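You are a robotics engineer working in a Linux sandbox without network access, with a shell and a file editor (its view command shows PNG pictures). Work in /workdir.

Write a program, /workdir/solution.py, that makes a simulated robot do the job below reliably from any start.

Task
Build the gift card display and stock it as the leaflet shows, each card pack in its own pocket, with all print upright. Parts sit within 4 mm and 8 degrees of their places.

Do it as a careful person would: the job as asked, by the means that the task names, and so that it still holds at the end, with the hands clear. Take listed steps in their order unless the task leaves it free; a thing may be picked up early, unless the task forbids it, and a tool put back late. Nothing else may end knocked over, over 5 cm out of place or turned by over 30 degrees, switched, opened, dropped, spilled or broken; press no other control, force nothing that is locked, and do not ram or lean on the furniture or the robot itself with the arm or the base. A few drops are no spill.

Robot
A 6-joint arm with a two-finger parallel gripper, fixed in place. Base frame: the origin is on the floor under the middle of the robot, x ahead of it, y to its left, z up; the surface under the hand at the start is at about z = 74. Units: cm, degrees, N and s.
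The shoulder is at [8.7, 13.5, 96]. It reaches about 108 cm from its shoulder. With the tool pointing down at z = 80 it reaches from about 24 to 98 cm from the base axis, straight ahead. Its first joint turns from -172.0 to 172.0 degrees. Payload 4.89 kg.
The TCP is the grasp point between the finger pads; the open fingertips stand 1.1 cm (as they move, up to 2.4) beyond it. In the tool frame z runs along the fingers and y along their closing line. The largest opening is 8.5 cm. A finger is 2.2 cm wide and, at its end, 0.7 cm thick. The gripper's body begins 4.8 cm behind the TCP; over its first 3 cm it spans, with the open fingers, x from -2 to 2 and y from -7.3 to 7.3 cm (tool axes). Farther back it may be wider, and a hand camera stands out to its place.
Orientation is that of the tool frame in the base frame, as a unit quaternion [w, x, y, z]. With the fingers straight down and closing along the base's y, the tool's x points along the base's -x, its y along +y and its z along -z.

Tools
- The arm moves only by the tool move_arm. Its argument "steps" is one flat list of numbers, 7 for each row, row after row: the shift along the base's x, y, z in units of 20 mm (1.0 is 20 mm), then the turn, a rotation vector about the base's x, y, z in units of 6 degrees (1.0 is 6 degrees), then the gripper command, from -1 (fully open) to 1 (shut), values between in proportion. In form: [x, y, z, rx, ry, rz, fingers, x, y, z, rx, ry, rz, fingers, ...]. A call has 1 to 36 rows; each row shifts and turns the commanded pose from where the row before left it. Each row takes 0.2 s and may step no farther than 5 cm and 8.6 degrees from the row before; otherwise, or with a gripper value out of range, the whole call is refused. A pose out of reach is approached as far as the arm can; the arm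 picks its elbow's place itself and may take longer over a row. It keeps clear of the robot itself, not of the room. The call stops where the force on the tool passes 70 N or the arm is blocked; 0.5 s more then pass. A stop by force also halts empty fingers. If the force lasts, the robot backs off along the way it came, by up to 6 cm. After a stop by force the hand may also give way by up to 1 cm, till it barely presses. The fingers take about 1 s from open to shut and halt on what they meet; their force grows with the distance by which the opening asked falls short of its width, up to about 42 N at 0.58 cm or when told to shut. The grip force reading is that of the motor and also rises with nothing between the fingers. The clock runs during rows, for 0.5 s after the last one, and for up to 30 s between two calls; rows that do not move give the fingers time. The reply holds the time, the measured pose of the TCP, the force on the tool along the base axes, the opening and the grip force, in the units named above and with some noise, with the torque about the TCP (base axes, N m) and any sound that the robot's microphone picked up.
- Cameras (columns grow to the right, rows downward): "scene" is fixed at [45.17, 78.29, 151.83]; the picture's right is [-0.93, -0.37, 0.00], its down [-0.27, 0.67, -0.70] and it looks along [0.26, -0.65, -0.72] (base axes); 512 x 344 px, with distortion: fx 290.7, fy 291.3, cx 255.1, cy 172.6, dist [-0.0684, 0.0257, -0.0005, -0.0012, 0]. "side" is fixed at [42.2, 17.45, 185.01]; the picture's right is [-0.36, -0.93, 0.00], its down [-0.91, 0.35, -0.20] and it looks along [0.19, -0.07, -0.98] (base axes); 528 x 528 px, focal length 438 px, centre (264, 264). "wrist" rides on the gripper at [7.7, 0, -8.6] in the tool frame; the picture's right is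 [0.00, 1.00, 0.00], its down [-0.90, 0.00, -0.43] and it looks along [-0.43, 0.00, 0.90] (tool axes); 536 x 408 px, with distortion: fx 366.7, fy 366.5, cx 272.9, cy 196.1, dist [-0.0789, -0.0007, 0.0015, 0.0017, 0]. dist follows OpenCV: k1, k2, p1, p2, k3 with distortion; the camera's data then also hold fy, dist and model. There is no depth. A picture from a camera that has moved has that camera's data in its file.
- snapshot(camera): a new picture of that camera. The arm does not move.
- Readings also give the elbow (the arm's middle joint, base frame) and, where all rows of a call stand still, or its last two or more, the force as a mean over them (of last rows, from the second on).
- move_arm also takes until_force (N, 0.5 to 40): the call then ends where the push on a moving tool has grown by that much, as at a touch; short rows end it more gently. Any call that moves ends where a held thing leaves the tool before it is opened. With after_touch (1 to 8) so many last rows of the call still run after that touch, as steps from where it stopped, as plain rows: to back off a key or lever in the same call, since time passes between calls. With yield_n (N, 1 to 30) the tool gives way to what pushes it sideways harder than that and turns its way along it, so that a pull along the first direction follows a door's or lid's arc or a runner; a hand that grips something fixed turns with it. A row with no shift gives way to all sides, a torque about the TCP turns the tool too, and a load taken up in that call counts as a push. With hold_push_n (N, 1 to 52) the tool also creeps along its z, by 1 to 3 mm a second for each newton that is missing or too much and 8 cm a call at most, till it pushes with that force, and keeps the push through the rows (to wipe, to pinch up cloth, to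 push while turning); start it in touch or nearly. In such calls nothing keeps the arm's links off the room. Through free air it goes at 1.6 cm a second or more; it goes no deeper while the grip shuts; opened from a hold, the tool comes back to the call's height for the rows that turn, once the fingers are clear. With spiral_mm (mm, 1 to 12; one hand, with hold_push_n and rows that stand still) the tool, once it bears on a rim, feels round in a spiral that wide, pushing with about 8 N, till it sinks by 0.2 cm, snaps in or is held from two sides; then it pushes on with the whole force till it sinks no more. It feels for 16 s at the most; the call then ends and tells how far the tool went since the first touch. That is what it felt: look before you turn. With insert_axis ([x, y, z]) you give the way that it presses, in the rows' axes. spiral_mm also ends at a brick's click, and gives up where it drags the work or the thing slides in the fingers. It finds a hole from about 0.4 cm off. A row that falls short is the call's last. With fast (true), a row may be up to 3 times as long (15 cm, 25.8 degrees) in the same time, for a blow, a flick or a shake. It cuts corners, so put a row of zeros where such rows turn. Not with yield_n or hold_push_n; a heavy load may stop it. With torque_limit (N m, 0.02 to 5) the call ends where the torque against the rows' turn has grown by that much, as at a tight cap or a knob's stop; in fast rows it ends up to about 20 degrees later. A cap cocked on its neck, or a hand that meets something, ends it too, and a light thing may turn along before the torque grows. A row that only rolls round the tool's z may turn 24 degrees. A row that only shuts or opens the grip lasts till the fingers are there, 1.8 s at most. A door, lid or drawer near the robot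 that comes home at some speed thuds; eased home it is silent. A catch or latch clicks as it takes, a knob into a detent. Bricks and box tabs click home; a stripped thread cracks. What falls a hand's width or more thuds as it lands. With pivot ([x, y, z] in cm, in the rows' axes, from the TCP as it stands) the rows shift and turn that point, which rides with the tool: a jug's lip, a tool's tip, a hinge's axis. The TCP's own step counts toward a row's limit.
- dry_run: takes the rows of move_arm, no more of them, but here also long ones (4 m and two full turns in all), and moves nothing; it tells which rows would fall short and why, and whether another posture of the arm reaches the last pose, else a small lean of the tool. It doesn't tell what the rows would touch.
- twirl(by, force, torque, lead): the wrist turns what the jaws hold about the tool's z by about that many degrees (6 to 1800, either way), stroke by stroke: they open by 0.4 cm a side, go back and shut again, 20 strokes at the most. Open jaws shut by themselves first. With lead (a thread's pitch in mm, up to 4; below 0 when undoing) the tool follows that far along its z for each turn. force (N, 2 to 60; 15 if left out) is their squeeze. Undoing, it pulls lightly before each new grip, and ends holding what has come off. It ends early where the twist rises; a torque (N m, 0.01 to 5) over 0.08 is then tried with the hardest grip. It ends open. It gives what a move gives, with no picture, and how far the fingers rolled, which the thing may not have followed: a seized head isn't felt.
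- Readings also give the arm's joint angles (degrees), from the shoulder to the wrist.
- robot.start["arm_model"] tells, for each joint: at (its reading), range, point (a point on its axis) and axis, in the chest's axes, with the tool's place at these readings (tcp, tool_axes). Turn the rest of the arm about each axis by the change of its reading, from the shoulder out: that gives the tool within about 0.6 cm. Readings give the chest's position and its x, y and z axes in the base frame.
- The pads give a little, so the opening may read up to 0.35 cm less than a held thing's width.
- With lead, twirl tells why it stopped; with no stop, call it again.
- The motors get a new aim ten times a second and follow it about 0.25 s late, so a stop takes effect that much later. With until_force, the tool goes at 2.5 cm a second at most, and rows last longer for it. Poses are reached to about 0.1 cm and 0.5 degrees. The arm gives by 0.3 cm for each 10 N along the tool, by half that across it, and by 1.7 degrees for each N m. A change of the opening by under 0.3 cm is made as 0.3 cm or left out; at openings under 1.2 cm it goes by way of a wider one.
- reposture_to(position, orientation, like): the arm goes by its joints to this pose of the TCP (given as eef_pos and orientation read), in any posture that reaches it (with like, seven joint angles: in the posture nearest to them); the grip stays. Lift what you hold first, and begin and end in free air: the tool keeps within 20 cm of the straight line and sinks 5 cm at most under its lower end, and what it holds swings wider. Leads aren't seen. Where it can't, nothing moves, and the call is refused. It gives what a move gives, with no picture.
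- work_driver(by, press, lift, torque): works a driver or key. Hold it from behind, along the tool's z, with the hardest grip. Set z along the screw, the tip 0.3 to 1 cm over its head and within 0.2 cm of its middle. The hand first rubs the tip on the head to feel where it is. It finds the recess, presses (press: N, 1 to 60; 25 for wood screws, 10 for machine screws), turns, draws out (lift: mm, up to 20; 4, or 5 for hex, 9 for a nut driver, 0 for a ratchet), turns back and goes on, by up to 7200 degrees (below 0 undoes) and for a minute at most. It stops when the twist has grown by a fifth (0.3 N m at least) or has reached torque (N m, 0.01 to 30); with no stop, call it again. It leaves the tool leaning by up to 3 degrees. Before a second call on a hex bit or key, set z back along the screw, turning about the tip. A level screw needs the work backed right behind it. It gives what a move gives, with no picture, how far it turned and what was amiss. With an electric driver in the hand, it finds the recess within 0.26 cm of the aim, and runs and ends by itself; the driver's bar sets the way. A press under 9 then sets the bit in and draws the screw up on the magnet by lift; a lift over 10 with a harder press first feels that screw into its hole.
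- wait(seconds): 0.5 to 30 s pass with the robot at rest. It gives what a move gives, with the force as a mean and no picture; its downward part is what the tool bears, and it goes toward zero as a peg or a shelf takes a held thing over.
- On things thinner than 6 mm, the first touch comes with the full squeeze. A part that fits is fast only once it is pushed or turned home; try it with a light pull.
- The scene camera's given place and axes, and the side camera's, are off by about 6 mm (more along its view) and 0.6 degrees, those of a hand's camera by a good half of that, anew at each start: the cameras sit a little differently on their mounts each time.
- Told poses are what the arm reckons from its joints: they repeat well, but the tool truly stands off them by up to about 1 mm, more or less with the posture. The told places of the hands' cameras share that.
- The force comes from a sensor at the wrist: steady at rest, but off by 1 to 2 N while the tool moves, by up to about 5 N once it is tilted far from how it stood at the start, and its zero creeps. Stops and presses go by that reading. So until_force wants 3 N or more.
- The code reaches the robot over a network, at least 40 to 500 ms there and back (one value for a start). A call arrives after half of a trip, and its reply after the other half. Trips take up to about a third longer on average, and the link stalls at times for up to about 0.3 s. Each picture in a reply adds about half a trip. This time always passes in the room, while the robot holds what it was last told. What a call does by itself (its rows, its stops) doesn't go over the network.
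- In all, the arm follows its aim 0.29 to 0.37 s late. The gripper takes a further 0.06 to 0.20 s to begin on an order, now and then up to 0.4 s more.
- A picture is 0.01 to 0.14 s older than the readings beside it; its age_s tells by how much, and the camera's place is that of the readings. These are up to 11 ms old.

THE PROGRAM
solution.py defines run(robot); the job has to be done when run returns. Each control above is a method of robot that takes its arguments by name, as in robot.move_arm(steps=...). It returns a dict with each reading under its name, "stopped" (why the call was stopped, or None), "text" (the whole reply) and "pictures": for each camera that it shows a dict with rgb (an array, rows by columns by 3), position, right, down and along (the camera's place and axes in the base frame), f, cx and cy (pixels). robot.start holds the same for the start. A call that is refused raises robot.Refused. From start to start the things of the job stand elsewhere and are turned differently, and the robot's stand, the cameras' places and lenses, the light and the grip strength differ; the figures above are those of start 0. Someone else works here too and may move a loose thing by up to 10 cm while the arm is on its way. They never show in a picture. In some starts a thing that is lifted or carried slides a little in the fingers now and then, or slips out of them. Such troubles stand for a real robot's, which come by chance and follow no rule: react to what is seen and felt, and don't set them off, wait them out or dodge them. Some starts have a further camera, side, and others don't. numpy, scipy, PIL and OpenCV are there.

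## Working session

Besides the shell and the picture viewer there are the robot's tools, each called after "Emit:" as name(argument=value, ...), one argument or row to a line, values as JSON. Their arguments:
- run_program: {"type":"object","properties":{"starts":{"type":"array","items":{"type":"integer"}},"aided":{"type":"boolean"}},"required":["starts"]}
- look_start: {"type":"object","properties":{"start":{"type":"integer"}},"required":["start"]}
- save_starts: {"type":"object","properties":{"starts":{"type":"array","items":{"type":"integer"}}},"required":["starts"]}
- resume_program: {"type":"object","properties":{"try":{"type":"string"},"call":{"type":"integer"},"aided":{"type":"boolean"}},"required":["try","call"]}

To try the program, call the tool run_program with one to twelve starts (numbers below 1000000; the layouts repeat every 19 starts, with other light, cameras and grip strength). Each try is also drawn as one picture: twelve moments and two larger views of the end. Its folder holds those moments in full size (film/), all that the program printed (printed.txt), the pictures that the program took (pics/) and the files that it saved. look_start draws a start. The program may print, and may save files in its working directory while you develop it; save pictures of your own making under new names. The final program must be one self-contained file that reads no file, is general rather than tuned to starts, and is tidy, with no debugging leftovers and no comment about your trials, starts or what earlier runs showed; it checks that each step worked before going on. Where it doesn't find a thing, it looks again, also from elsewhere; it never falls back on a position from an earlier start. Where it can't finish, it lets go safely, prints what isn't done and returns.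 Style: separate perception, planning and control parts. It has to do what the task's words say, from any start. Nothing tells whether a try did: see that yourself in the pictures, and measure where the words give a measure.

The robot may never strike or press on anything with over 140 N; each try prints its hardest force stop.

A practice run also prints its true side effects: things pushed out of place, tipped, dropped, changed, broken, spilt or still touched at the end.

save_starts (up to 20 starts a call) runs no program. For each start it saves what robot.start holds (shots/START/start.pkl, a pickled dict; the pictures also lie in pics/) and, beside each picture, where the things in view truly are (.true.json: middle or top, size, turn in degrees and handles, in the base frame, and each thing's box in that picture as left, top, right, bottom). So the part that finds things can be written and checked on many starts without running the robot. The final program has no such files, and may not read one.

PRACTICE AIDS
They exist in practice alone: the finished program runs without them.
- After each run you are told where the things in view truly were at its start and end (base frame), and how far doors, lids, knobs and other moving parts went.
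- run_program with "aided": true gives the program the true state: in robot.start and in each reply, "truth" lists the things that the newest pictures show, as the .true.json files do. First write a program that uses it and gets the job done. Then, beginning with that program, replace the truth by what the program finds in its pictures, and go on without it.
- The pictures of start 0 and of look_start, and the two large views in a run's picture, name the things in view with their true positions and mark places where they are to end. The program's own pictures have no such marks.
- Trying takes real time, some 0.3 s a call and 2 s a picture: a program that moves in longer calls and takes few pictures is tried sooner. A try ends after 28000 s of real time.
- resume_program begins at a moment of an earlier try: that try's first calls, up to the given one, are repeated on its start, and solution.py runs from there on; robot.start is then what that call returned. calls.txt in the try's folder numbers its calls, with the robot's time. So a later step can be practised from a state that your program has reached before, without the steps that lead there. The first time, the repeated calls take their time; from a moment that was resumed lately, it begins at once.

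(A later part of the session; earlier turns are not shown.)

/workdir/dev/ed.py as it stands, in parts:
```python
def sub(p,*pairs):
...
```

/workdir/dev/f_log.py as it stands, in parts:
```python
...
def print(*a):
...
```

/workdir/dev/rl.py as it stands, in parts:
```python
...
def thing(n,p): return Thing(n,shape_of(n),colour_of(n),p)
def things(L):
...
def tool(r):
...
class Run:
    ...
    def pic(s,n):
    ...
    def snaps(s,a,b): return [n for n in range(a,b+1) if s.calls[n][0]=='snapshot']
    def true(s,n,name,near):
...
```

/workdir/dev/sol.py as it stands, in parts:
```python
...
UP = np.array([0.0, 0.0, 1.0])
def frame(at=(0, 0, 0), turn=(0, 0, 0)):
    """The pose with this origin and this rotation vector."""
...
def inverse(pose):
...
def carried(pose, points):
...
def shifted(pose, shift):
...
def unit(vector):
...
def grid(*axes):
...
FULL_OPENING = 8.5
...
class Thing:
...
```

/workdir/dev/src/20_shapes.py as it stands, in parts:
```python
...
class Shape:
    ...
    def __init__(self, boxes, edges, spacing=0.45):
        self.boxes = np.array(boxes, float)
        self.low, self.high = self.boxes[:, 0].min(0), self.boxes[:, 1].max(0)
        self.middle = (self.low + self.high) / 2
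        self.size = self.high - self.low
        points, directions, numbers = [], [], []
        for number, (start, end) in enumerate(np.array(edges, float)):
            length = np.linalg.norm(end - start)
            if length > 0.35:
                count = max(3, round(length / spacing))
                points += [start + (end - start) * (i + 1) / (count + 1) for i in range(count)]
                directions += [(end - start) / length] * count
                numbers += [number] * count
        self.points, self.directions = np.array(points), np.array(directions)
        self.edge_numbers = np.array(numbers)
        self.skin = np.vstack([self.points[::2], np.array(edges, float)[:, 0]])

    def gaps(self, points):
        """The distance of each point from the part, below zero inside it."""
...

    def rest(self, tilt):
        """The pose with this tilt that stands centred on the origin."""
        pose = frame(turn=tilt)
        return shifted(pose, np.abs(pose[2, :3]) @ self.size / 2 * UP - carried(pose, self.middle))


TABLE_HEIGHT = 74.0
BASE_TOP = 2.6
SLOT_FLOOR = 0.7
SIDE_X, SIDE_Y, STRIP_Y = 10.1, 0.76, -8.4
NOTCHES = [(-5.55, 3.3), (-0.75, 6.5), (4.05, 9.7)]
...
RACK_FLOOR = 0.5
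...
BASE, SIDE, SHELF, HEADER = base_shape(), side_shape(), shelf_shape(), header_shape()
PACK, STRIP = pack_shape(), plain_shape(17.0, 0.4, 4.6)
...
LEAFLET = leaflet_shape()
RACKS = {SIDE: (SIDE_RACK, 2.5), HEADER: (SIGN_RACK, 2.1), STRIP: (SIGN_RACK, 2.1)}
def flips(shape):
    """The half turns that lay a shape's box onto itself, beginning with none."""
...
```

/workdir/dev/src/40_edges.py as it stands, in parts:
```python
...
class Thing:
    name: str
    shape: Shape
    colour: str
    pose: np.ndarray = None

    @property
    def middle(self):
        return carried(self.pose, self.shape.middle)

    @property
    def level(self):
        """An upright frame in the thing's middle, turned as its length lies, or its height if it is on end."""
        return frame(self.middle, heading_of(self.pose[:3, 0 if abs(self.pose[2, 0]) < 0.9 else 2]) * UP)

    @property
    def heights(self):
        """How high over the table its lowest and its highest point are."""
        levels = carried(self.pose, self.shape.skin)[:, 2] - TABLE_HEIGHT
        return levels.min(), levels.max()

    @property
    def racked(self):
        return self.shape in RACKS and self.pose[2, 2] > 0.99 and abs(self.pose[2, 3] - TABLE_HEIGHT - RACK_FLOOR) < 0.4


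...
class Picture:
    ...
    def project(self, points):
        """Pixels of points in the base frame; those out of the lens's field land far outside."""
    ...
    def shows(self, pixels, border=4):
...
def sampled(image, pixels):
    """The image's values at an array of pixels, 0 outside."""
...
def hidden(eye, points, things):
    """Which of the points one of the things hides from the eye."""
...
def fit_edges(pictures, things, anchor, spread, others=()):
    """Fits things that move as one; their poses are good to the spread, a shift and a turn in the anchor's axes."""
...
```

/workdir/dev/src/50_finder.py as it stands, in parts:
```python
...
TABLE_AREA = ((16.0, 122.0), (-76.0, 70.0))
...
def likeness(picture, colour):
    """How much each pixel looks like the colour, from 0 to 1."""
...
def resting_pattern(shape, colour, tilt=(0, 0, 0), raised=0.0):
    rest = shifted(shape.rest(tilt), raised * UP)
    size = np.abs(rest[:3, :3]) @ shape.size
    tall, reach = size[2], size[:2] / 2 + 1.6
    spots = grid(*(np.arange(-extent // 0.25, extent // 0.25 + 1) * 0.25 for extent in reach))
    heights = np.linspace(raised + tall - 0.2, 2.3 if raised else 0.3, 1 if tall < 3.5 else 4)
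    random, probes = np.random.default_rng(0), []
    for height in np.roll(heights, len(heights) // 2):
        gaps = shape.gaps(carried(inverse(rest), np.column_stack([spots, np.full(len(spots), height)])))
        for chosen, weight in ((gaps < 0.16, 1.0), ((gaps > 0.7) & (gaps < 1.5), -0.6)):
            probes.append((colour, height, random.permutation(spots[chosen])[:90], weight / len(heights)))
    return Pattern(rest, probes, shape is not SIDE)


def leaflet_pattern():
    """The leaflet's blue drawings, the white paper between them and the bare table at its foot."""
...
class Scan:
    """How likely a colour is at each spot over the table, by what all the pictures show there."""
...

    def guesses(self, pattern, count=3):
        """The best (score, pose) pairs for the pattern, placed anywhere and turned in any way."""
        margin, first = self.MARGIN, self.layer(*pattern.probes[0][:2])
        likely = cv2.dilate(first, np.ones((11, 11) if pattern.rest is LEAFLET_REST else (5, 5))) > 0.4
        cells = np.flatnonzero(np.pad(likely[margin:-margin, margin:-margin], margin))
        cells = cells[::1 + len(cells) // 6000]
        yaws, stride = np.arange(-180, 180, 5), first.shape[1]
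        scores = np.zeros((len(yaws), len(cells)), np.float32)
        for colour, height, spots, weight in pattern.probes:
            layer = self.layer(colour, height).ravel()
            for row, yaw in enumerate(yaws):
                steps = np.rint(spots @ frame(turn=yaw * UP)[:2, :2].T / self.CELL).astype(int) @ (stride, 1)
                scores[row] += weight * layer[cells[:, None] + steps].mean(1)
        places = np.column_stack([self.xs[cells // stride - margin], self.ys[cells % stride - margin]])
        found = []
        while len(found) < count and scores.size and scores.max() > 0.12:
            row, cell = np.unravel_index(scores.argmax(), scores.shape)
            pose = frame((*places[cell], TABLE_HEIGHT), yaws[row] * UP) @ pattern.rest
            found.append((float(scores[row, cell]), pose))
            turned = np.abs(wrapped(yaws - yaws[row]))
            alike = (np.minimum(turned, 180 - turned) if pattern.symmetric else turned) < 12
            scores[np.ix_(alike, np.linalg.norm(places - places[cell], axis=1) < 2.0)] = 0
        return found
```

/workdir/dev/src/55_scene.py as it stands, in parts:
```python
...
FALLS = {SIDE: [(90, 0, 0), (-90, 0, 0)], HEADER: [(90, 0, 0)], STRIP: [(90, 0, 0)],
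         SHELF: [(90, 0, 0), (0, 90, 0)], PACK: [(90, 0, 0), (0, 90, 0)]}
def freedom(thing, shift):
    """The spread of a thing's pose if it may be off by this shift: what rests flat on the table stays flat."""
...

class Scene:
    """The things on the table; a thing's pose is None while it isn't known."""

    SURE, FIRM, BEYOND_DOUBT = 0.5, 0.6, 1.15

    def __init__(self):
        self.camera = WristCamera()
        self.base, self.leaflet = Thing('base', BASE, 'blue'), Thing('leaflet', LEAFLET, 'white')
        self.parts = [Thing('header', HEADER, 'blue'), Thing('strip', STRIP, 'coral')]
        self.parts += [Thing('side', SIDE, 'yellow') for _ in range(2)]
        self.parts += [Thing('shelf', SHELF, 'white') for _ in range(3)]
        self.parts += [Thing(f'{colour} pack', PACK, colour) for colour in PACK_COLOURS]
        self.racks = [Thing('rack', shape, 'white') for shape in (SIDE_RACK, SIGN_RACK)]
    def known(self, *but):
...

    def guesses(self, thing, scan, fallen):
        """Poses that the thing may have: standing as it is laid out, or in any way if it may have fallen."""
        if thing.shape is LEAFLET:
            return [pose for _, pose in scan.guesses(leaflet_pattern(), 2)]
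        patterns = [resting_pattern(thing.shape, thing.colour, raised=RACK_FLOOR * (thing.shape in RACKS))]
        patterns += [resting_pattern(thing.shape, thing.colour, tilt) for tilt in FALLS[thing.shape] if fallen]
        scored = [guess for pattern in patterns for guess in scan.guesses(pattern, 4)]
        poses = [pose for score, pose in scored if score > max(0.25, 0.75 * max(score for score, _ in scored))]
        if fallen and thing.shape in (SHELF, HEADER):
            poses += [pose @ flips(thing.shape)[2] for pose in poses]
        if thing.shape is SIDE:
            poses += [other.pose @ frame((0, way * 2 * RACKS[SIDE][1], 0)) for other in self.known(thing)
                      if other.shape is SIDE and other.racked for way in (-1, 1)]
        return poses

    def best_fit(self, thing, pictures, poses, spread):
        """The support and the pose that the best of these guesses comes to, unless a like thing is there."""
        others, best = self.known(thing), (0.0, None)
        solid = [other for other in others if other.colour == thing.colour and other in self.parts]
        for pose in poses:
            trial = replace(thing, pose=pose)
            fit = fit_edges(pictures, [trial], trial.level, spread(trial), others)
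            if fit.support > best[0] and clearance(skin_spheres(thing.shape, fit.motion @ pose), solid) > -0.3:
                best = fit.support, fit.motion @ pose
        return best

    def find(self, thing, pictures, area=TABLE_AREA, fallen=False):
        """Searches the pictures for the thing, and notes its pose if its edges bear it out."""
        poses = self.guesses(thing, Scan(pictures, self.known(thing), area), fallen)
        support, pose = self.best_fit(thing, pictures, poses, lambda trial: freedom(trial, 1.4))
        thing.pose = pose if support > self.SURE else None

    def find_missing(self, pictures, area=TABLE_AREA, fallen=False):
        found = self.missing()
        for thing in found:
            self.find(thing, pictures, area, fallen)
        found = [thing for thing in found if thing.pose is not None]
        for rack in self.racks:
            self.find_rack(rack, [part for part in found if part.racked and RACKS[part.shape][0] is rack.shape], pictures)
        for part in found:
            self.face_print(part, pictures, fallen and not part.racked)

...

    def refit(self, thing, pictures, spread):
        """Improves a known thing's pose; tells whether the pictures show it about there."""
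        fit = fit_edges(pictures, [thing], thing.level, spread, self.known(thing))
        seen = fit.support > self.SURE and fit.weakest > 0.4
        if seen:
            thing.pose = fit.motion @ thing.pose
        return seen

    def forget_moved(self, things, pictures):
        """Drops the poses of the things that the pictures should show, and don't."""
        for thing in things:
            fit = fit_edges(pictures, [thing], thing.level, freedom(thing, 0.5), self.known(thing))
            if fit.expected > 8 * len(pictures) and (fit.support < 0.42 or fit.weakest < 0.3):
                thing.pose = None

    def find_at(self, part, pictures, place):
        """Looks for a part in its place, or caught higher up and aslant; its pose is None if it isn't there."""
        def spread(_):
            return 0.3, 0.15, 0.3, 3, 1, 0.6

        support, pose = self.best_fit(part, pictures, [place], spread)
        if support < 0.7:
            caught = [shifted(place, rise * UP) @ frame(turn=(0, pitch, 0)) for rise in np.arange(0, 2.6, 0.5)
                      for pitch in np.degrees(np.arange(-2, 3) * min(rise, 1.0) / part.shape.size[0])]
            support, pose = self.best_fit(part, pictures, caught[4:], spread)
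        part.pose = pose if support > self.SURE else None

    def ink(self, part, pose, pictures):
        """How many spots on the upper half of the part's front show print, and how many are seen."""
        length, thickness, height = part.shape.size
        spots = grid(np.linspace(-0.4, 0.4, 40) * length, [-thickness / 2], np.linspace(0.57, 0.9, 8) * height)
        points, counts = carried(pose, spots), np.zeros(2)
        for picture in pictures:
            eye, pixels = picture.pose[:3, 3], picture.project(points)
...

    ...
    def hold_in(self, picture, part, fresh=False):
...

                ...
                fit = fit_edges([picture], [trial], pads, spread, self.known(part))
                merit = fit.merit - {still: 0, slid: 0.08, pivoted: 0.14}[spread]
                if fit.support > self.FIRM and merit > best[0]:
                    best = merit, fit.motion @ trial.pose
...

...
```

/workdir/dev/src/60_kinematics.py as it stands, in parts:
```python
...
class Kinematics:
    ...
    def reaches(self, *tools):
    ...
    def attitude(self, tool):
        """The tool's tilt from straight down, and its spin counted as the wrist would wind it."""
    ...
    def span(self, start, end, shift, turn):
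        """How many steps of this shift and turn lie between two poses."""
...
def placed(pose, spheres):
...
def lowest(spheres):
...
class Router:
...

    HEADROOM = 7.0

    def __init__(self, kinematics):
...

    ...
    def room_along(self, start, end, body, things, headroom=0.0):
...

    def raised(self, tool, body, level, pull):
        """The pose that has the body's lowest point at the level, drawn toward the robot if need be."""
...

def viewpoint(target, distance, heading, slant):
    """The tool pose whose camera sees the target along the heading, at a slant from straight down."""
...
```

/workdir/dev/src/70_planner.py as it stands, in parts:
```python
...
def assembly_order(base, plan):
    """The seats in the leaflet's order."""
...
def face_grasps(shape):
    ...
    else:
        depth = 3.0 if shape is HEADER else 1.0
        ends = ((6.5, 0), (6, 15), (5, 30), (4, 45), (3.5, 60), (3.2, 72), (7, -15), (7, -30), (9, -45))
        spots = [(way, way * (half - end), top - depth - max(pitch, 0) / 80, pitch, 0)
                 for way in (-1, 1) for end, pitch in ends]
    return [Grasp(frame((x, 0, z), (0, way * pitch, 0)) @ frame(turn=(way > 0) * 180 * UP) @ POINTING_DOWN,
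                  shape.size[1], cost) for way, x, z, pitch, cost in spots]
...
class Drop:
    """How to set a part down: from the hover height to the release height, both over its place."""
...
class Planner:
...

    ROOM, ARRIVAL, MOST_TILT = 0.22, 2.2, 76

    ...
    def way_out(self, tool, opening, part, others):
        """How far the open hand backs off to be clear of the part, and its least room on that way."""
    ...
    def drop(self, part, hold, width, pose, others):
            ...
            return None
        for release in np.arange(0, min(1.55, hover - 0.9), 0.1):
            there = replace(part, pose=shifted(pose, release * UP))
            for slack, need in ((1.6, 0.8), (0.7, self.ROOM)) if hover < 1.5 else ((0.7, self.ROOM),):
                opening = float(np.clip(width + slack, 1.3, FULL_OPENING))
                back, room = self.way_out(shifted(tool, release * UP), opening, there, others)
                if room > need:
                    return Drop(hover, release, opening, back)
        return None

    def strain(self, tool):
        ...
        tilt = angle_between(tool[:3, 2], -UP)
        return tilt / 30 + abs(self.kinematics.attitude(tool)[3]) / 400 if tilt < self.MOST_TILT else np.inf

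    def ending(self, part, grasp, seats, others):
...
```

View /workdir/view/a.png

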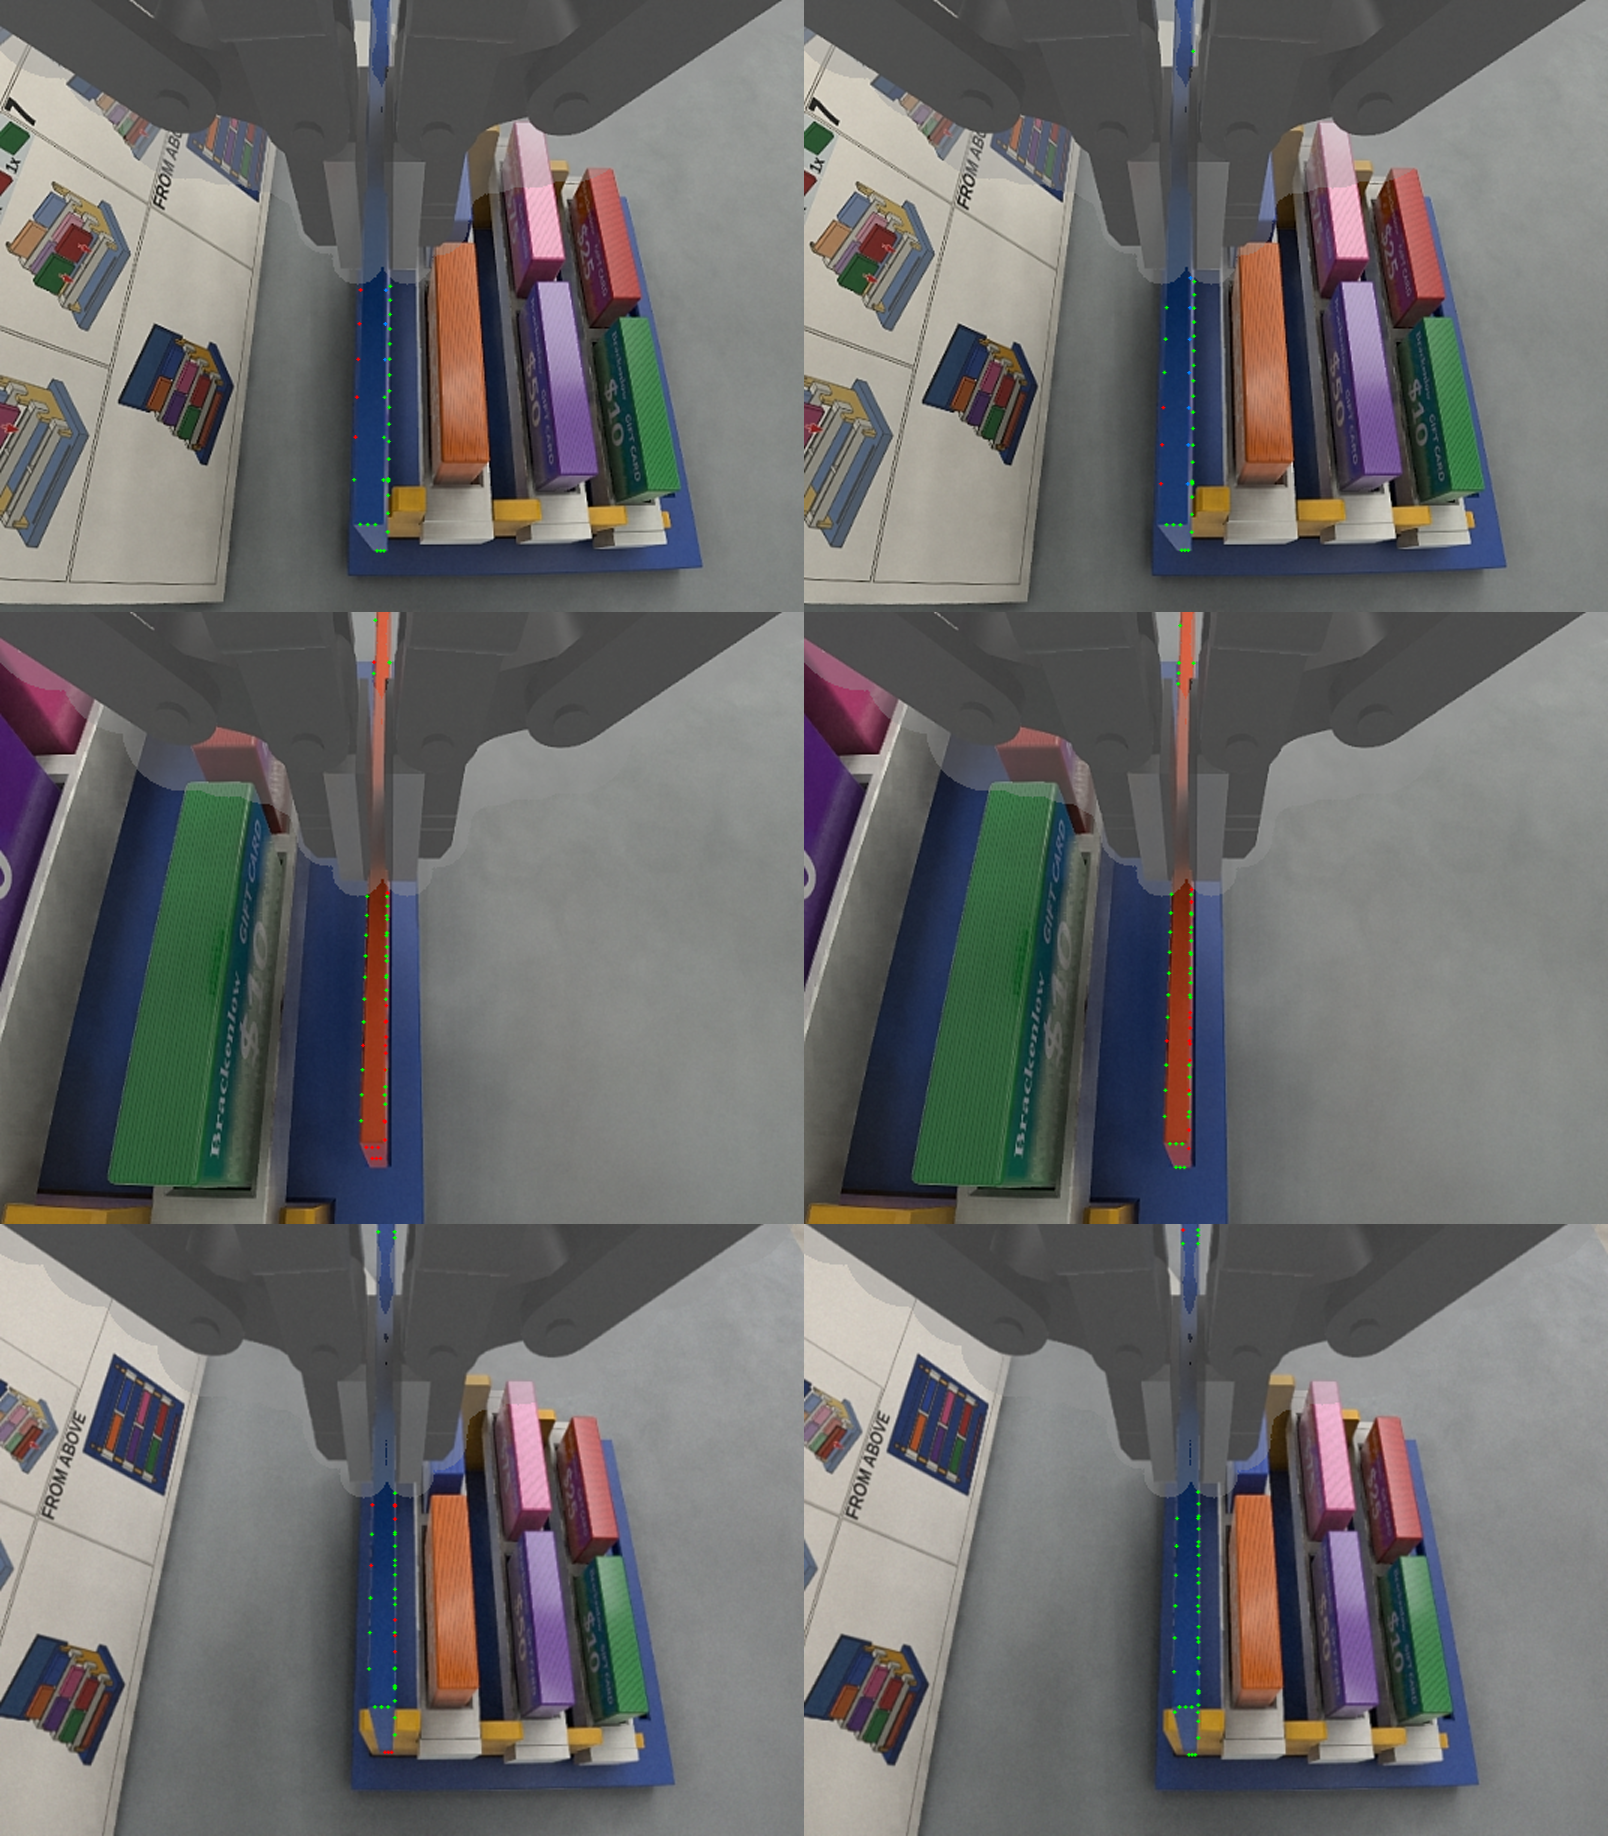

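```bash
cd /workdir/dev && cat > s2.py <<'EOF'
# the end of each descent: force, stop and height
import re,sys,glob,collections
D=collections.defaultdict(list)
for f in sorted(glob.glob(f'/workdir/runs/{sys.argv[1]}*/log.txt')):
    pend=None
    for l in open(f):
        if l.startswith('plan:') and 'NONE' not in l: nm=l.split('->')[1].split(' tilt')[0].split()[-1]; nm='shelf' if nm.isdigit() else nm
        if l.startswith('plan_drop: hover'): rel=float(l.split()[4])
        m=re.match(r'  #\d+ move_arm \d+r (15|6) .*F=\[(.*?)\]',l)
        if m: pend=(float(m[2].split(',')[2]),'stopped' in l)
        if l.startswith('measure:') and pend:
            z=float(l.split('[')[1].split()[2]); D[nm,rel>0.25].append(f"{pend[0]:.0f}{'S' if pend[1] else ''}@{z:.1f}"); pend=None
for k,v in D.items(): print(k,' '.join(v))
EOF
python s2.py 011
```

```text
('side', False) -1S@1.4 -2S@1.4 2S@1.6 2@0.1 3@0.1 -1S@1.6 -1S@1.6 1S@1.7 6@0.0 2@0.0 4@0.0 2@0.1 -0S@1.7 7@0.0 3@0.1 4@0.0 -2S@1.6 2@0.1 5@0.1 3@0.1 1S@0.1 6@0.0 -1S@1.0 1S@1.1 5@0.1 6@0.1 4@0.0 6@0.1 5@0.1 4@0.1
('shelf', False) -1@-0.2 3@0.2 10@0.2 5@0.1 5@0.2 3@0.1 7@0.0 4@0.1 -0@-0.0 3@0.1 6@0.1 6@0.2 -0@-0.2 -0@-0.2 4@0.2 5@0.1 3@0.1 -0@-0.1 3@0.0 4@0.1 5@0.1 6@0.1 3@0.1 5@0.1 3@0.0 3@0.1 3@0.1 3@0.1 5@0.1 6@0.2
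('pack', False) 2@0.1 3@-0.0 0@-0.0 3@0.0 4@0.0 6@0.2 5@0.1 2@0.0 3@-0.0 0S@1.4 -0S@1.3 -0S@1.4 -2@-0.2 4@0.1 4@0.1 4@0.1 7@0.2 5@0.1 4@0.1 4@0.0 2@0.1 3@0.0 3@0.0 2@-0.0 -0@0.2 2@0.0 2@0.0 5@0.0 2@0.1
('pack', True) -1@0.7 -0@0.6 -1@0.7 -1@0.8 -1@0.7 -1@0.8 -1@0.8 -1@0.7 -1@0.8 -1@0.8 0@0.7 -1@0.7 -0@0.6 -1@0.7 -0@1.0 -1@0.9 -1@0.7 -1@1.2 -1@0.7 -0@0.8 0@0.8 -1@0.7 -1@0.8 -1@0.8 -0@0.7 -0@0.7 -0@0.7 -1@0.7 -1@0.6 -1@0.6 -0@0.7 -0@0.7 -0@0.6 -1@0.7 -1@0.8 -1@0.8 -1@0.6
('header', False) 5@0.0 0S@0.9 1S@1.1 1S@0.8 5@0.2 0@-0.1 5@-0.3 1@-0.0 1@-0.0 6@-0.0 -0@-0.2 1@-0.1 2@-0.0
('strip', False) 6@-0.0 3@0.0 7@0.1 3@0.0 5@-0.1
('strip', True) -0@1.4 -0@1.5 -0@1.4 0@1.4 1@1.5 -0@1.5 -0@1.4
('spot', False) 4@-0.0
```

```bash
cd /workdir/dev && cat > s3.py <<'EOF'
# part-seat before and after each descent of one kind of part
import re,sys,glob
for f in sorted(glob.glob(f'/workdir/runs/{sys.argv[1]}*/log.txt')):
    pend=None; out=[]
    for l in open(f):
        if l.startswith('plan:') and 'NONE' not in l: nm=l.split('->')[1].split(' tilt')[0]
        m=re.match(r'  #\d+ move_arm \d+r (15|6) .*F=\[(.*?)\]',l)
        if m: pend=(m[2].replace(' ',''),'stopped' in l)
        if l.startswith('measure:') and pend:
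            v=[float(x) for x in l.split('[')[1].split(']')[0].split()]
            if sys.argv[2] in nm: out.append(f"{nm.strip()[0]}{'S' if pend[1] else ' '}({v[0]:.2f},{v[1]:.2f},{v[2]:.1f},y{v[5]:.1f})F{pend[0]}")
            pend=None
    print(f.split('/')[3][-2:],' | '.join(out))
EOF
python s3.py 011 side; python s3.py 009 side
```

```text
40 lS(-0.05,-0.02,1.4,y-0.1)F-0.7,-0.2,-1.3 | lS(-0.07,0.02,1.4,y-0.1)F-0.6,-0.4,-1.8 | lS(-0.02,0.04,1.6,y-0.1)F-0.9,-1.2,1.7 | l (0.01,-0.04,0.1,y0.0)F-1.5,-0.3,2.1 | r (0.04,-0.02,0.1,y0.1)F1.0,-1.2,3.3
43 lS(-0.15,0.01,1.6,y0.1)F-1.0,-0.2,-1.4 | lS(-0.10,-0.02,1.6,y0.2)F-0.2,0.7,-1.2 | lS(0.07,0.07,1.7,y0.0)F-1.6,-0.7,0.8 | l (0.05,-0.09,0.0,y0.0)F-1.2,1.3,5.6 | r (0.02,-0.06,0.0,y-0.2)F-0.6,0.4,2.3
44 l (0.07,-0.03,0.0,y0.1)F-0.9,-0.1,4.5 | r (0.02,-0.05,0.1,y-0.2)F-0.6,-0.3,2.2
46 lS(-0.01,-0.02,1.7,y-0.2)F-1.8,-0.5,-0.3 | l (0.03,0.03,0.0,y0.0)F-1.0,-0.5,6.8 | r (0.05,-0.01,0.1,y0.2)F0.8,-0.4,2.9
47 l (0.05,-0.00,0.0,y-0.2)F-1.4,0.7,3.6 | rS(-0.04,0.00,1.6,y-0.1)F0.1,0.4,-1.6 | r (0.03,0.00,0.1,y-0.2)F-0.1,0.0,2.4
48 l (0.02,-0.02,0.1,y-0.0)F-0.3,0.6,4.6 | r (0.03,0.02,0.1,y0.0)F0.4,0.2,3.4
50 lS(0.03,-0.02,0.1,y0.2)F0.2,0.4,1.1 | r (0.08,-0.02,0.0,y0.2)F-1.4,-0.1,6.4
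52 lS(0.50,-0.04,1.0,y0.1)F0.1,0.0,-1.1 | lS(-0.95,-0.03,1.1,y0.1)F-0.2,0.2,1.4 | l (0.03,0.08,0.1,y-0.0)F-1.1,-0.7,4.7 | r (0.01,0.02,0.1,y-0.1)F-1.3,1.2,5.7
53 l (0.06,-0.02,0.0,y0.2)F-1.3,-0.4,3.8 | r (-0.02,-0.01,0.1,y-0.1)F-1.2,0.7,6.2
54 l (0.07,-0.01,0.1,y-0.2)F0.4,-0.1,5.2 | r (0.03,-0.01,0.1,y-0.3)F-0.3,0.2,3.6Traceback (most recent call last):
  File "/workdir/dev/s3.py", line 11, in <module>
    if sys.argv[2] in nm: out.append(f"{nm.strip()[0]}{'S' if pend[1] else ' '}({v[0]:.2f},{v[1]:.2f},{v[2]:.1f},y{v[5]:.1f})F{pend[0]}")
                      ^^
NameError: name 'nm' is not defined. Did you mean: 'm'?
```

```bash
cd /workdir/dev && cat > s4.py <<'EOF'
# mean offsets of seated parts from their seats, by the check
import re,sys,glob,collections,numpy as np
np.set_printoptions(precision=3,suppress=True)
D=collections.defaultdict(list)
for f in sorted(glob.glob(f'/workdir/runs/{sys.argv[1]}*/log.txt')):
    for l in open(f):
        m=re.match(r'find_at: == (.*?) +\[(.*?)\]',l)
        if m: D[m[1].split()[-1]].append([float(x) for x in m[2].split()])
for k,v in D.items(): print(k,len(v),np.mean(v,0),np.std(v,0),np.abs(v).max(0))
EOF
python s4.py 011; for k in pack header strip shelf; do python s3.py 011 $k | tr '|' '\n' | sed -E 's/^[0-9]+ //' | grep -v "S(" | sed -E 's/.*\((.*),(.*),(.*),y(.*)\).*/\1 \2 \3 \4/' | awk -v k=$k 'NF==4{n++;a+=$1;b+=$2;aa+=$1*$1;bb+=$2*$2}END{print k,n,a/n,b/n,sqrt(aa/n),sqrt(bb/n)}'; done; python s3.py 011 pack | tr '|' '\n' | grep "S("
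```

```text
side 20 [ 0.053 -0.002  0.011 -0.051 -0.162 -0.036] [0.036 0.031 0.023 0.193 0.108 0.086] [0.11 0.05 0.05 0.44 0.38 0.19]
shelf 30 [ 0.012 -0.022  0.069  0.151  0.069  0.077] [0.057 0.035 0.023 0.546 0.087 0.084] [0.13 0.1  0.11 1.16 0.32 0.23]
pack 60 [ 0.009  0.123  0.005  1.628 -0.01  -0.006] [0.072 0.043 0.033 0.44  0.131 0.065] [0.2  0.22 0.09 2.73 0.28 0.2 ]
header 10 [ 0.004  0.088  0.067  0.975 -0.034 -0.003] [0.093 0.061 0.024 0.819 0.063 0.044] [0.14 0.17 0.11 2.54 0.15 0.09]
strip 7 [ 0.006 -0.006  0.004  0.156 -0.031  0.031] [0.033 0.023 0.023 0.182 0.066 0.033] [0.05 0.04 0.04 0.47 0.14 0.08]
pack 63 0.00761905 -0.00253968 0.083969 0.0424264
header 10 -0.008 -0.03 0.0570964 0.0449444
strip 12 0.00666667 0.000833333 0.0321455 0.0320156
shelf 30 0.01 -0.00833333 0.059048 0.0383406
 gS(-0.01,0.03,1.4,y-0.2)F0.4,-2.3,0.1 
 gS(0.01,0.02,1.3,y-0.2)F0.8,-2.7,-0.4 
 gS(0.09,0.09,1.4,y-0.3)F-0.3,-2.7,-0.3 
```

```bash
cd /workdir/dev && cp -r src src_v4 && cat > /tmp/e2.py <<'EOF'
from ed import sub
sub('src/20_shapes.py',("SIDE_X, SIDE_Y, STRIP_Y = 10.1, 0.76, -8.4","SIDE_X, SIDE_Y, STRIP_Y = 10.1, 0.8, -8.4"))
sub('src/55_scene.py',("merit = fit.merit - {still: 0, slid: 0.08, pivoted: 0.14}[spread]","merit = fit.merit - 0.06 * slide - {still: 0, slid: 0.07, pivoted: 0.13}[spread]"))
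s=open('/workdir/dev/src/60_kinematics.py').read()
a=s.index("    def raised("); b=s.index("def viewpoint(")
s=s[:a]+'''    def raised(self, tool, body, level, pull=0.0, lean=0.0):
        """The pose that has the body's lowest point at the level, leaning and drawn toward the robot."""
        inward = unit((self.kinematics.origin - tool[:3, 3]) * (1, 1, 0))
        high = frame(tool[:3, 3], lean * np.cross(UP, inward)) @ shifted(tool, -tool[:3, 3])
        high = shifted(high, UP * max(0.0, level - lowest(placed(high, body))))
        drawn = (shifted(high, distance * inward) for distance in np.arange(pull, pull + 30, 1.5))
        return next(filter(self.kinematics.reaches, drawn), None)

    def way_up(self, tool, body, things, level, pull, need):
        """A pose at the level that the tool can go straight to with the room that it needs, or None."""
        highs = (self.raised(tool, body, level, pull + more, lean) for more in (0, 8) for lean in (0, 18, 36))
        return next((high for high in highs
                     if high is not None and self.room_along(tool, high, body, things) > need), None)

    def route(self, start, goal, body, things):
        """Waypoints up from the start, across and down to the goal, or None."""
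        if not self.kinematics.reaches(goal):
            return None
        needs = [min(1.0, self.room([tool], body, things) - 0.1) for tool in (start, goal)]
        if self.kinematics.span(start, goal, 6, 25) < 1 and self.room_along(start, goal, body, things) > min(needs):
            return [goal]
        best = 1.2, None
        for pull, rise in itertools.product((0, 12), (0.1, 3, 6, 9, 12, 15, 19, 24)):
            level = TABLE_HEIGHT + self.HEADROOM + rise
            first = self.way_up(start, body, things, level, pull, needs[0])
            last = None if first is None else self.way_up(goal, body, things, level, pull, needs[1])
            room = 0 if last is None else self.room_along(first, last, body, things, self.HEADROOM - 4)
            if room > best[0]:
                best = room, [first, last, goal]
            if room > self.MARGIN:
                break
        return best[1]


'''+s[b:]
s=s.replace("    HEADROOM = 7.0\n","    HEADROOM, MARGIN = 7.0, 3.0\n")
open('/workdir/dev/src/60_kinematics.py','w').write(s)
sub('src/70_planner.py',
("""        depth = 3.0 if shape is HEADER else 1.0
        ends = ((6.5, 0), (6, 15), (5, 30), (4, 45), (3.5, 60), (3.2, 72), (7, -15), (7, -30), (9, -45))
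        spots = [(way, way * (half - end), top - depth - max(pitch, 0) / 80, pitch, 0)
                 for way in (-1, 1) for end, pitch in ends]
""","""        depth = 3.0 if shape is HEADER else 0.9
        ends = (6.5, 0), (6, 15), (5, 30), (4, 45), (3.5, 60), (3.2, 72), (7, -15), (7, -30), (9, -45), (3, 0)
        spots = [(way, way * (half - end), top - depth - max(pitch, 0) / 80, pitch, 3 * (end == 3))
                 for way in (-1, 1) for end, pitch in ends]
"""),
("ROOM, ARRIVAL, MOST_TILT = 0.22, 2.2, 76","ROOM, ARRIVAL, MOST_TILT, HIGHEST_RELEASE = 0.22, 2.2, 91, 1.65"),
("""        for release in np.arange(0, min(1.55, hover - 0.9), 0.1):
            there = replace(part, pose=shifted(pose, release * UP))
            for slack, need in ((1.6, 0.8), (0.7, self.ROOM)) if hover < 1.5 else ((0.7, self.ROOM),):
                opening = float(np.clip(width + slack, 1.3, FULL_OPENING))
                back, room = self.way_out(shifted(tool, release * UP), opening, there, others)
                if room > need:
                    return Drop(hover, release, opening, back)
        return None
""","""        in_slot = [(release, 0.7, self.ROOM - 0.07 * release) for release in np.arange(0, self.HIGHEST_RELEASE, 0.1)]
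        for release, slack, need in in_slot if hover > 2 else ((0, 1.6, 0.8), (0, 0.7, self.ROOM)):
            opening = float(np.clip(width + slack, 1.3, FULL_OPENING))
            there = replace(part, pose=shifted(pose, release * UP))
            back, room = self.way_out(shifted(tool, release * UP), opening, there, others)
            if room > need:
                return Drop(hover, release, opening, back)
        return None
"""),
("""        return tilt / 30 + abs(self.kinematics.attitude(tool)[3]) / 400 if tilt < self.MOST_TILT else np.inf
""","""        if tilt > self.MOST_TILT:
            return np.inf
        return tilt / 30 + max(0.0, tilt - 62) / 8 + abs(self.kinematics.attitude(tool)[3]) / 400
"""))
EOF
PYTHONPATH=. python /tmp/e2.py && cat > t19.py <<'EOF'
# at each check: print scores of the seated part, and the support that the next (empty) seat gets
from rl import *
PLAN={(2,-1):'orange',(2,1):'blue',(1,-1):'purple',(1,1):'pink',(0,-1):'green',(0,1):'red'}
for d in sorted(glob.glob(f'/workdir/runs/{sys.argv[1]}*'))[int(sys.argv[2])::2][:3]:
    R=Run(os.path.basename(d)); out=[]; out2=[]; sc=Scene(); sc.camera=R.cam; k=0
    for n,kind,name,pose,oth,ce,mo,was in R.fits:
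        if kind!='at' or pose is None: continue
        O=things(oth); th=thing(name,pose); pic=R.pic(n); sc.known=lambda *b:[o for o in O+[th] if o not in b]
        seats=assembly_order([o for o in O if o.shape is BASE][0],PLAN); k+=1
        if th.shape in(PACK,HEADER,STRIP):
            c=np.array([sc.ink(th,pose@f,[pic]) for f in flips(th.shape)])
            if th.shape is PACK: c=c[::2]+c[1::2]
            out.append(name[:2]+','.join(str(int(100*v)) for v in (c[:,0]+2.4)/(c[:,1]+40)))
        if k<13:
            s=seats[k]; t=Thing('x',s.shape,'x'); L=[]; fe=sol.fit_edges
            def rec(*a):
                f=fe(*a); L.append((f.support,f.weakest)); return f
            sol.fit_edges=rec; sc.find_at(t,[pic],s.pose); sol.fit_edges=fe
            out2.append(f'{s.name[:2]}{L[0][0]:.2f}/{max(L)[0]:.2f}w{max(L)[1]:.1f}')
    print(d[-7:],*out,'\n   ',*out2,flush=True)
EOF
(OMP_NUM_THREADS=1 python t19.py 011 0 > /tmp/o0 2>&1 & OMP_NUM_THREADS=1 python t19.py 011 1 > /tmp/o1 2>&1; wait; cat /tmp/o0 /tmp/o1)
```

```text
start40 or47,19 bl45,20 pu36,37 pi30,20 gr40,22 re42,27 he45,6,14,6 
    ri0.16/0.26w0.1 sh0.11/0.20w0.1 sh0.25/0.25w0.1 sh0.37/0.37w0.3 or0.29/0.32w0.3 bl0.32/0.39w0.3 pu0.48/0.51w0.3 pi0.40/0.46w0.3 gr0.35/0.48w0.3 re0.34/0.49w0.3 he0.44/0.51w0.2 st0.37/0.62w0.2
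start44 or35,38 bl34,39 pu27,10 pi27,11 gr32,35 re30,32 he40,6,4,6 st35,6,2,6 
    ri0.10/0.29w0.2 sh0.17/0.26w0.2 sh0.26/0.29w0.2 sh0.25/0.31w0.3 or0.37/0.53w0.4 bl0.14/0.51w0.3 pu0.35/0.47w0.2 pi0.34/0.56w0.3 gr0.26/0.45w0.2 re0.40/0.46w0.4 he0.17/0.34w0.3 st0.17/0.53w0.3
start47 or43,37 bl44,20 pu41,37 pi29,10 gr41,37 re42,13 he46,6,9,6 st41,6,2,6 
    ri0.09/0.24w0.1 sh0.11/0.19w0.1 sh0.25/0.25w0.1 sh0.26/0.26w0.1 or0.25/0.39w0.5 bl0.26/0.39w0.2 pu0.54/0.54w0.3 pi0.30/0.46w0.2 gr0.37/0.40w0.2 re0.29/0.55w0.3 he0.12/0.30w0.3 st0.18/0.56w0.3
start43 or46,17 bl41,19 pu34,29 pi28,32 gr40,13 re42,37 he43,6,11,6 st42,6,2,6 
    ri0.12/0.23w0.2 sh0.14/0.20w0.1 sh0.27/0.27w0.1 sh0.20/0.46w0.4 or0.38/0.41w0.3 bl0.36/0.43w0.4 pu0.44/0.54w0.3 pi0.41/0.55w0.3 gr0.24/0.48w0.3 re0.32/0.47w0.2 he0.27/0.48w0.4 st0.26/0.58w0.3
start46 or42,39 bl40,39 pu35,12 pi30,10 gr41,36 re41,16 he45,6,11,6 
    ri0.13/0.21w0.1 sh0.13/0.22w0.1 sh0.25/0.25w0.1 sh0.34/0.34w0.1 or0.31/0.38w0.3 bl0.36/0.52w0.4 pu0.50/0.50w0.2 pi0.36/0.52w0.2 gr0.43/0.49w0.2 re0.32/0.51w0.3 he0.14/0.33w0.3 st0.33/0.57w0.4
start48 or46,19 bl44,19 pu38,37 pi31,10 gr43,37 re42,38 he45,6,9,6 st42,6,2,6 
    ri0.20/0.33w0.3 sh0.12/0.17w0.1 sh0.28/0.31w0.3 sh0.12/0.28w0.2 or0.36/0.37w0.4 bl0.17/0.46w0.3 pu0.50/0.50w0.2 pi0.36/0.50w0.3 gr0.34/0.45w0.3 re0.38/0.52w0.4 he0.24/0.72w0.7 st0.25/0.58w0.4
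```

```bash
cd /workdir/dev && cat > /tmp/e3.py <<'EOF'
from ed import sub
sub('src/20_shapes.py',
("""        self.skin = np.vstack([self.points[::2], np.array(edges, float)[:, 0]])
""","""        self.skin = np.vstack([self.points[::2], np.array(edges, float)[:, 0]])
        self.core = self.middle + grid(np.linspace(-0.4, 0.4, 9), [0], (-0.35, -0.1, 0.15, 0.35)) * self.size
"""),
("""    def rest(self, tilt):
""","""    def spans(self, points):
        \"\"\"Which points lie in the box round the part.\"\"\"
        return (np.abs(points - self.middle) < self.size / 2).all(1)

    def rest(self, tilt):
"""))
sub('src/40_edges.py',
("""    pose: np.ndarray = None

    @property
    def middle(self):""","""    pose: np.ndarray = None
    last_seen: np.ndarray = None

    def forget(self):
        if self.pose is not None:
            self.pose, self.last_seen = None, self.pose

    @property
    def middle(self):"""))
sub('src/50_finder.py',
("""    heights = np.linspace(raised + tall - 0.2, 2.3 if raised else 0.3, 1 if tall < 3.5 else 4)
""","""    heights = np.linspace(raised + tall - 0.2, max(raised + 0.3, 2.3 * bool(raised)), 1 if tall < 3.5 else 4)
"""))
s=open('/workdir/dev/src/55_scene.py').read()
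a=s.index("    def guesses("); b=s.index("    def find_missing(")
s=s[:a]+'''    def guesses(self, thing, scan, fallen):
        """Poses that the thing may have: standing as it is laid out, or in any way if it may have fallen."""
        if thing.shape is LEAFLET:
            return [pose for _, pose in scan.guesses(leaflet_pattern(), 2)]
        rests = [((0, 0, 0), RACK_FLOOR * (thing.shape in RACKS))]
        if fallen:
            rests += [*itertools.product(FALLS[thing.shape], (0.0, BASE_TOP)), ((0, 0, 0), BASE_TOP)]
        scored = [guess for rest in rests for guess in scan.guesses(resting_pattern(thing.shape, thing.colour, *rest))]
        scored = sorted(scored, key=lambda guess: -guess[0])[:10]
        poses = [pose for score, pose in scored if score > max(0.25, 0.7 * scored[0][0])]
        if fallen and thing.shape in (SHELF, HEADER):
            poses = [pose @ flip for pose in poses for flip in flips(thing.shape)[::2]]
        if thing.shape is SIDE:
            poses += [other.pose @ frame((0, way * 2 * RACKS[SIDE][1], 0)) for other in self.known(thing)
                      if other.shape is SIDE and other.racked for way in (-1, 1)]
        return poses if thing.last_seen is None else [*poses, thing.last_seen]

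    def plausible(self, thing, pictures, others):
        """Whether a thing at this pose is clear of its likes and shows its colour; white tells too little."""
        points = carried(thing.pose, thing.shape.core)
        if any(other.shape.spans(carried(inverse(other.pose), points)).mean() > 0.2
               for other in others if other.colour == thing.colour and other.shape not in (LEAFLET, BASE)):
            return False
        shades = []
        for picture in pictures:
            pixels = picture.project(points)
            seen = picture.shows(pixels) & ~hidden(picture.pose[:3, 3], points, others)
            shades += list(sampled(likeness(picture, thing.colour), pixels[seen]))
        return thing.colour == 'white' or sum(shades) >= 0.3 * len(shades)

    def best_fit(self, thing, pictures, poses, spread, best=(0.0, None)):
        """The merit and the pose that the best of these guesses comes to, if it beats the best so far."""
        others = self.known(thing)
        for pose in poses:
            trial = replace(thing, pose=pose)
            fit = fit_edges(pictures, [trial], trial.level, spread(trial), others)
            if fit.merit > best[0] and self.plausible(replace(thing, pose=fit.motion @ pose), pictures, others):
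                best = fit.merit, fit.motion @ pose
        return best

    def find(self, thing, pictures, area=TABLE_AREA, fallen=False):
        """Searches the pictures for the thing, and notes its pose if its edges bear it out."""
        poses = self.guesses(thing, Scan(pictures, self.known(thing), area), fallen)
        best = self.best_fit(thing, pictures, poses, lambda trial: freedom(trial, 1.4))
        if fallen and best[0] < self.BEYOND_DOUBT and thing.shape is not LEAFLET:
            leaning = [pose for guess in poses[:4] for pose in leanings(replace(thing, pose=guess))]
            best = self.best_fit(thing, pictures, leaning, lambda _: (1.2, 1.2, 0.8, 14, 7, 7), (best[0] + 0.05, best[1]))
        thing.pose = best[1] if best[0] > self.LIKELY else None

'''+s[b:]
a=s.index("    def refit("); b=s.index("    def ink(")
s=s[:a]+'''    def refit(self, thing, pictures, spread):
        """Improves a known thing's pose; tells whether the pictures show it about there."""
        fit = fit_edges(pictures, [thing], thing.level, spread, self.known(thing))
        seen = fit.support > 0.5 and fit.weakest > 0.4
        if seen:
            thing.pose = fit.motion @ thing.pose
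        return seen

    def forget_moved(self, things, pictures):
        """Drops the poses of the things that the pictures should show, and don't show plainly."""
        for thing in things:
            fit = fit_edges(pictures, [thing], thing.level, freedom(thing, 0.4), self.known(thing))
            if fit.expected > 8 * len(pictures) and fit.merit < self.SURE:
                thing.forget()

    def find_at(self, part, pictures, place):
        """Looks for a part in its place, or caught higher up and aslant; its pose is None if it isn't there."""
        def spread(_):
            return 0.3, 0.15, 0.3, 3, 1, 0.6

        best = self.best_fit(part, pictures, [place], spread)
        if best[0] < 1.05:
            caught = [shifted(place, rise * UP) @ frame(turn=(0, pitch, 0)) for rise in np.arange(0.5, 2.6, 0.5)
                      for pitch in np.degrees(np.arange(-2, 3) * min(rise, 1.0) / part.shape.size[0])]
            best = self.best_fit(part, pictures, caught, spread, (best[0] + 0.05, best[1]))
        part.pose = best[1] if best[0] > self.SURE else None

'''+s[b:]
s=s.replace("    SURE, FIRM, BEYOND_DOUBT = 0.5, 0.6, 1.15\n","    LIKELY, SURE, BEYOND_DOUBT = 0.72, 0.9, 1.15\n").replace("fit.support > self.FIRM","fit.support > 0.6").replace("fit.support > self.SURE","fit.support > 0.5")
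s=s.replace('''class Scene:
''','''def leanings(thing):
    """The poses of a thing that is propped up along one edge or at one end, and else rests on the table."""
    pitch = np.degrees(2.5 / thing.shape.size[0])
    for way, turn in itertools.product((-1, 1), ((25, 0, 0), (50, 0, 0), (0, pitch, 0), (0, 2 * pitch, 0))):
        tilted = replace(thing, pose=thing.level @ frame(turn=way * np.array(turn)) @ inverse(thing.level) @ thing.pose)
        yield shifted(tilted.pose, -tilted.heights[0] * UP)


class Scene:
''')
open('/workdir/dev/src/55_scene.py','w').write(s)
sub('src/50_finder.py',("def guesses(self, pattern, count=3):","def guesses(self, pattern, count=4):"))
EOF
PYTHONPATH=. python /tmp/e3.py && cat > t20.py <<'EOF'
# replays the first stock-taking of runs: merits, colour shares, print scores, errors
from rl import *
import time
for d in sorted(glob.glob(f'/workdir/runs/{sys.argv[1]}*'))[int(sys.argv[2])::2]:
    R=Run(os.path.basename(d)); n0=[f[0] for f in R.fits if f[1]=='find'][0]; t0=time.time()
    sc=Scene(); sc.camera=R.cam; pics=[R.pic(n) for n in R.snaps(1,n0)]
    sc.base.pose=[p for n,p in R.fits[0][4] if n=='base'][0]
    bf=Scene.best_fit; M={}
    def rec(s,t,*a):
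        r=bf(s,t,*a); M[t]=r[0]; return r
    Scene.best_fit=rec; sc.find_missing(pics); Scene.best_fit=bf; out=[]
    for t in [sc.leaflet]+sc.parts:
        if t.pose is None: out.append(f'{t.name} NONE {M[t]:.2f}'); continue
        o=f'{t.name[:2]}{M[t]:.2f}'
        if t.shape is not LEAFLET:
            tr=[x for x in (R.true(n,t.name,t.middle) for n in R.snaps(1,n0)) if x]; e=min(np.linalg.norm(x['centre']-t.middle) for x in tr)
            if e>0.3: o+=f'ERR{e:.1f}'
        if t.shape in(PACK,HEADER,STRIP):
            c=np.array([sc.ink(t,t.pose@f,pics) for f in flips(t.shape)])
            if t.shape is PACK: c=c[::2]+c[1::2]
            o+=':'+','.join(str(int(100*v)) for v in (c[:,0]+2.4)/(c[:,1]+40))
        out.append(o)
    print(d[-2:],*out,f'{time.time()-t0:.0f}s',flush=True)
EOF
python -c "import lib"; (OMP_NUM_THREADS=1 python t20.py 011 0 > /tmp/o0 2>&1 & OMP_NUM_THREADS=1 python t20.py 011 1 > /tmp/o1 2>&1; wait; cat /tmp/o0 /tmp/o1)
```

```text
40 le1.43 he1.07:52,6,8,6 st0.97:40,6,0,6 si1.11 si1.03 sh1.06 sh1.06 sh1.03 re1.24:46,13 or1.29:39,17 gr1.32:41,9 bl1.36:27,12 pu1.28:36,7 pi1.35:28,4 22s
44 le1.37 he1.17:46,6,10,6 st1.14:39,6,16,6 si1.24 si1.23 sh1.29 sh1.22 sh1.19 re1.44:31,9 or1.48:30,8 gr1.40:35,8 bl1.31:41,12 pu1.34:34,7 pi1.36:30,5 24s
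47 le1.31 he1.06:51,6,11,6 st1.11:34,6,1,6 si1.17 si1.25 sh1.19 sh1.08 sh0.97 re1.38:36,9 or1.40:46,17 gr1.36:42,9 bl1.39:36,9 pu1.37:43,9 pi1.29:25,4 23s
50 le1.40 he1.14:46,6,7,6 st1.13:41,6,0,6 si1.22 si1.26 sh1.22 sh1.21 sh1.15 re1.35:30,10 or1.42:36,9 gr1.38:43,6 bl1.39:40,11 pu1.35:37,9 pi1.37:25,3 24s
53 le1.42 he1.16:46,6,8,6 st1.14:40,6,0,6 si1.25 si1.25 sh1.20 sh1.08 sh1.08 re1.37:38,10 or1.33:42,12 gr1.32:29,8 bl1.34:44,12 pu1.31:29,5 pi1.37:31,4 25s
43 le1.38 he1.22:49,6,8,6 st1.03:35,6,1,6 si1.20 si1.14 sh1.12 sh1.11 sh1.03 re1.38:36,8 or1.31:30,14 gr1.29:17,5 bl1.31:38,9 pu1.43:30,9 pi1.41:29,4 21s
46 le1.39 he1.08:50,6,15,6 st1.15:34,6,1,6 si1.25 si1.20 sh1.23 sh1.17 sh1.17 re1.36:20,26 or1.30:29,12 gr1.29:6,11 bl1.36:47,11 pu1.35:35,8 pi1.27:25,5 22s
48 le1.36 he1.13:52,6,9,6 st1.11:29,6,0,6 si1.12 si1.11 sh1.15 sh1.11 sh1.07 re1.30:37,7 or1.34:28,15 gr1.24:46,12 bl1.32:26,17 pu1.31:30,10 pi1.30:10,5 24s
52 le1.46 he1.14:50,6,7,6 st1.14:41,6,2,6 si1.23 si1.24 sh1.26 sh1.17 sh1.15 re1.32:32,13 or1.39:38,15 gr1.33:32,8 bl1.33:25,11 pu1.26:36,5 pi1.43:26,2 24s
54 le1.47 he1.11:52,6,8,6 st0.99:40,6,0,6 si1.17 si1.16 sh1.23 sh1.19 sh1.16 re1.30:34,7 or1.36:42,11 gr1.24:27,10 bl1.39:38,10 pu1.31:39,7 pi1.34:20,4 23s
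```

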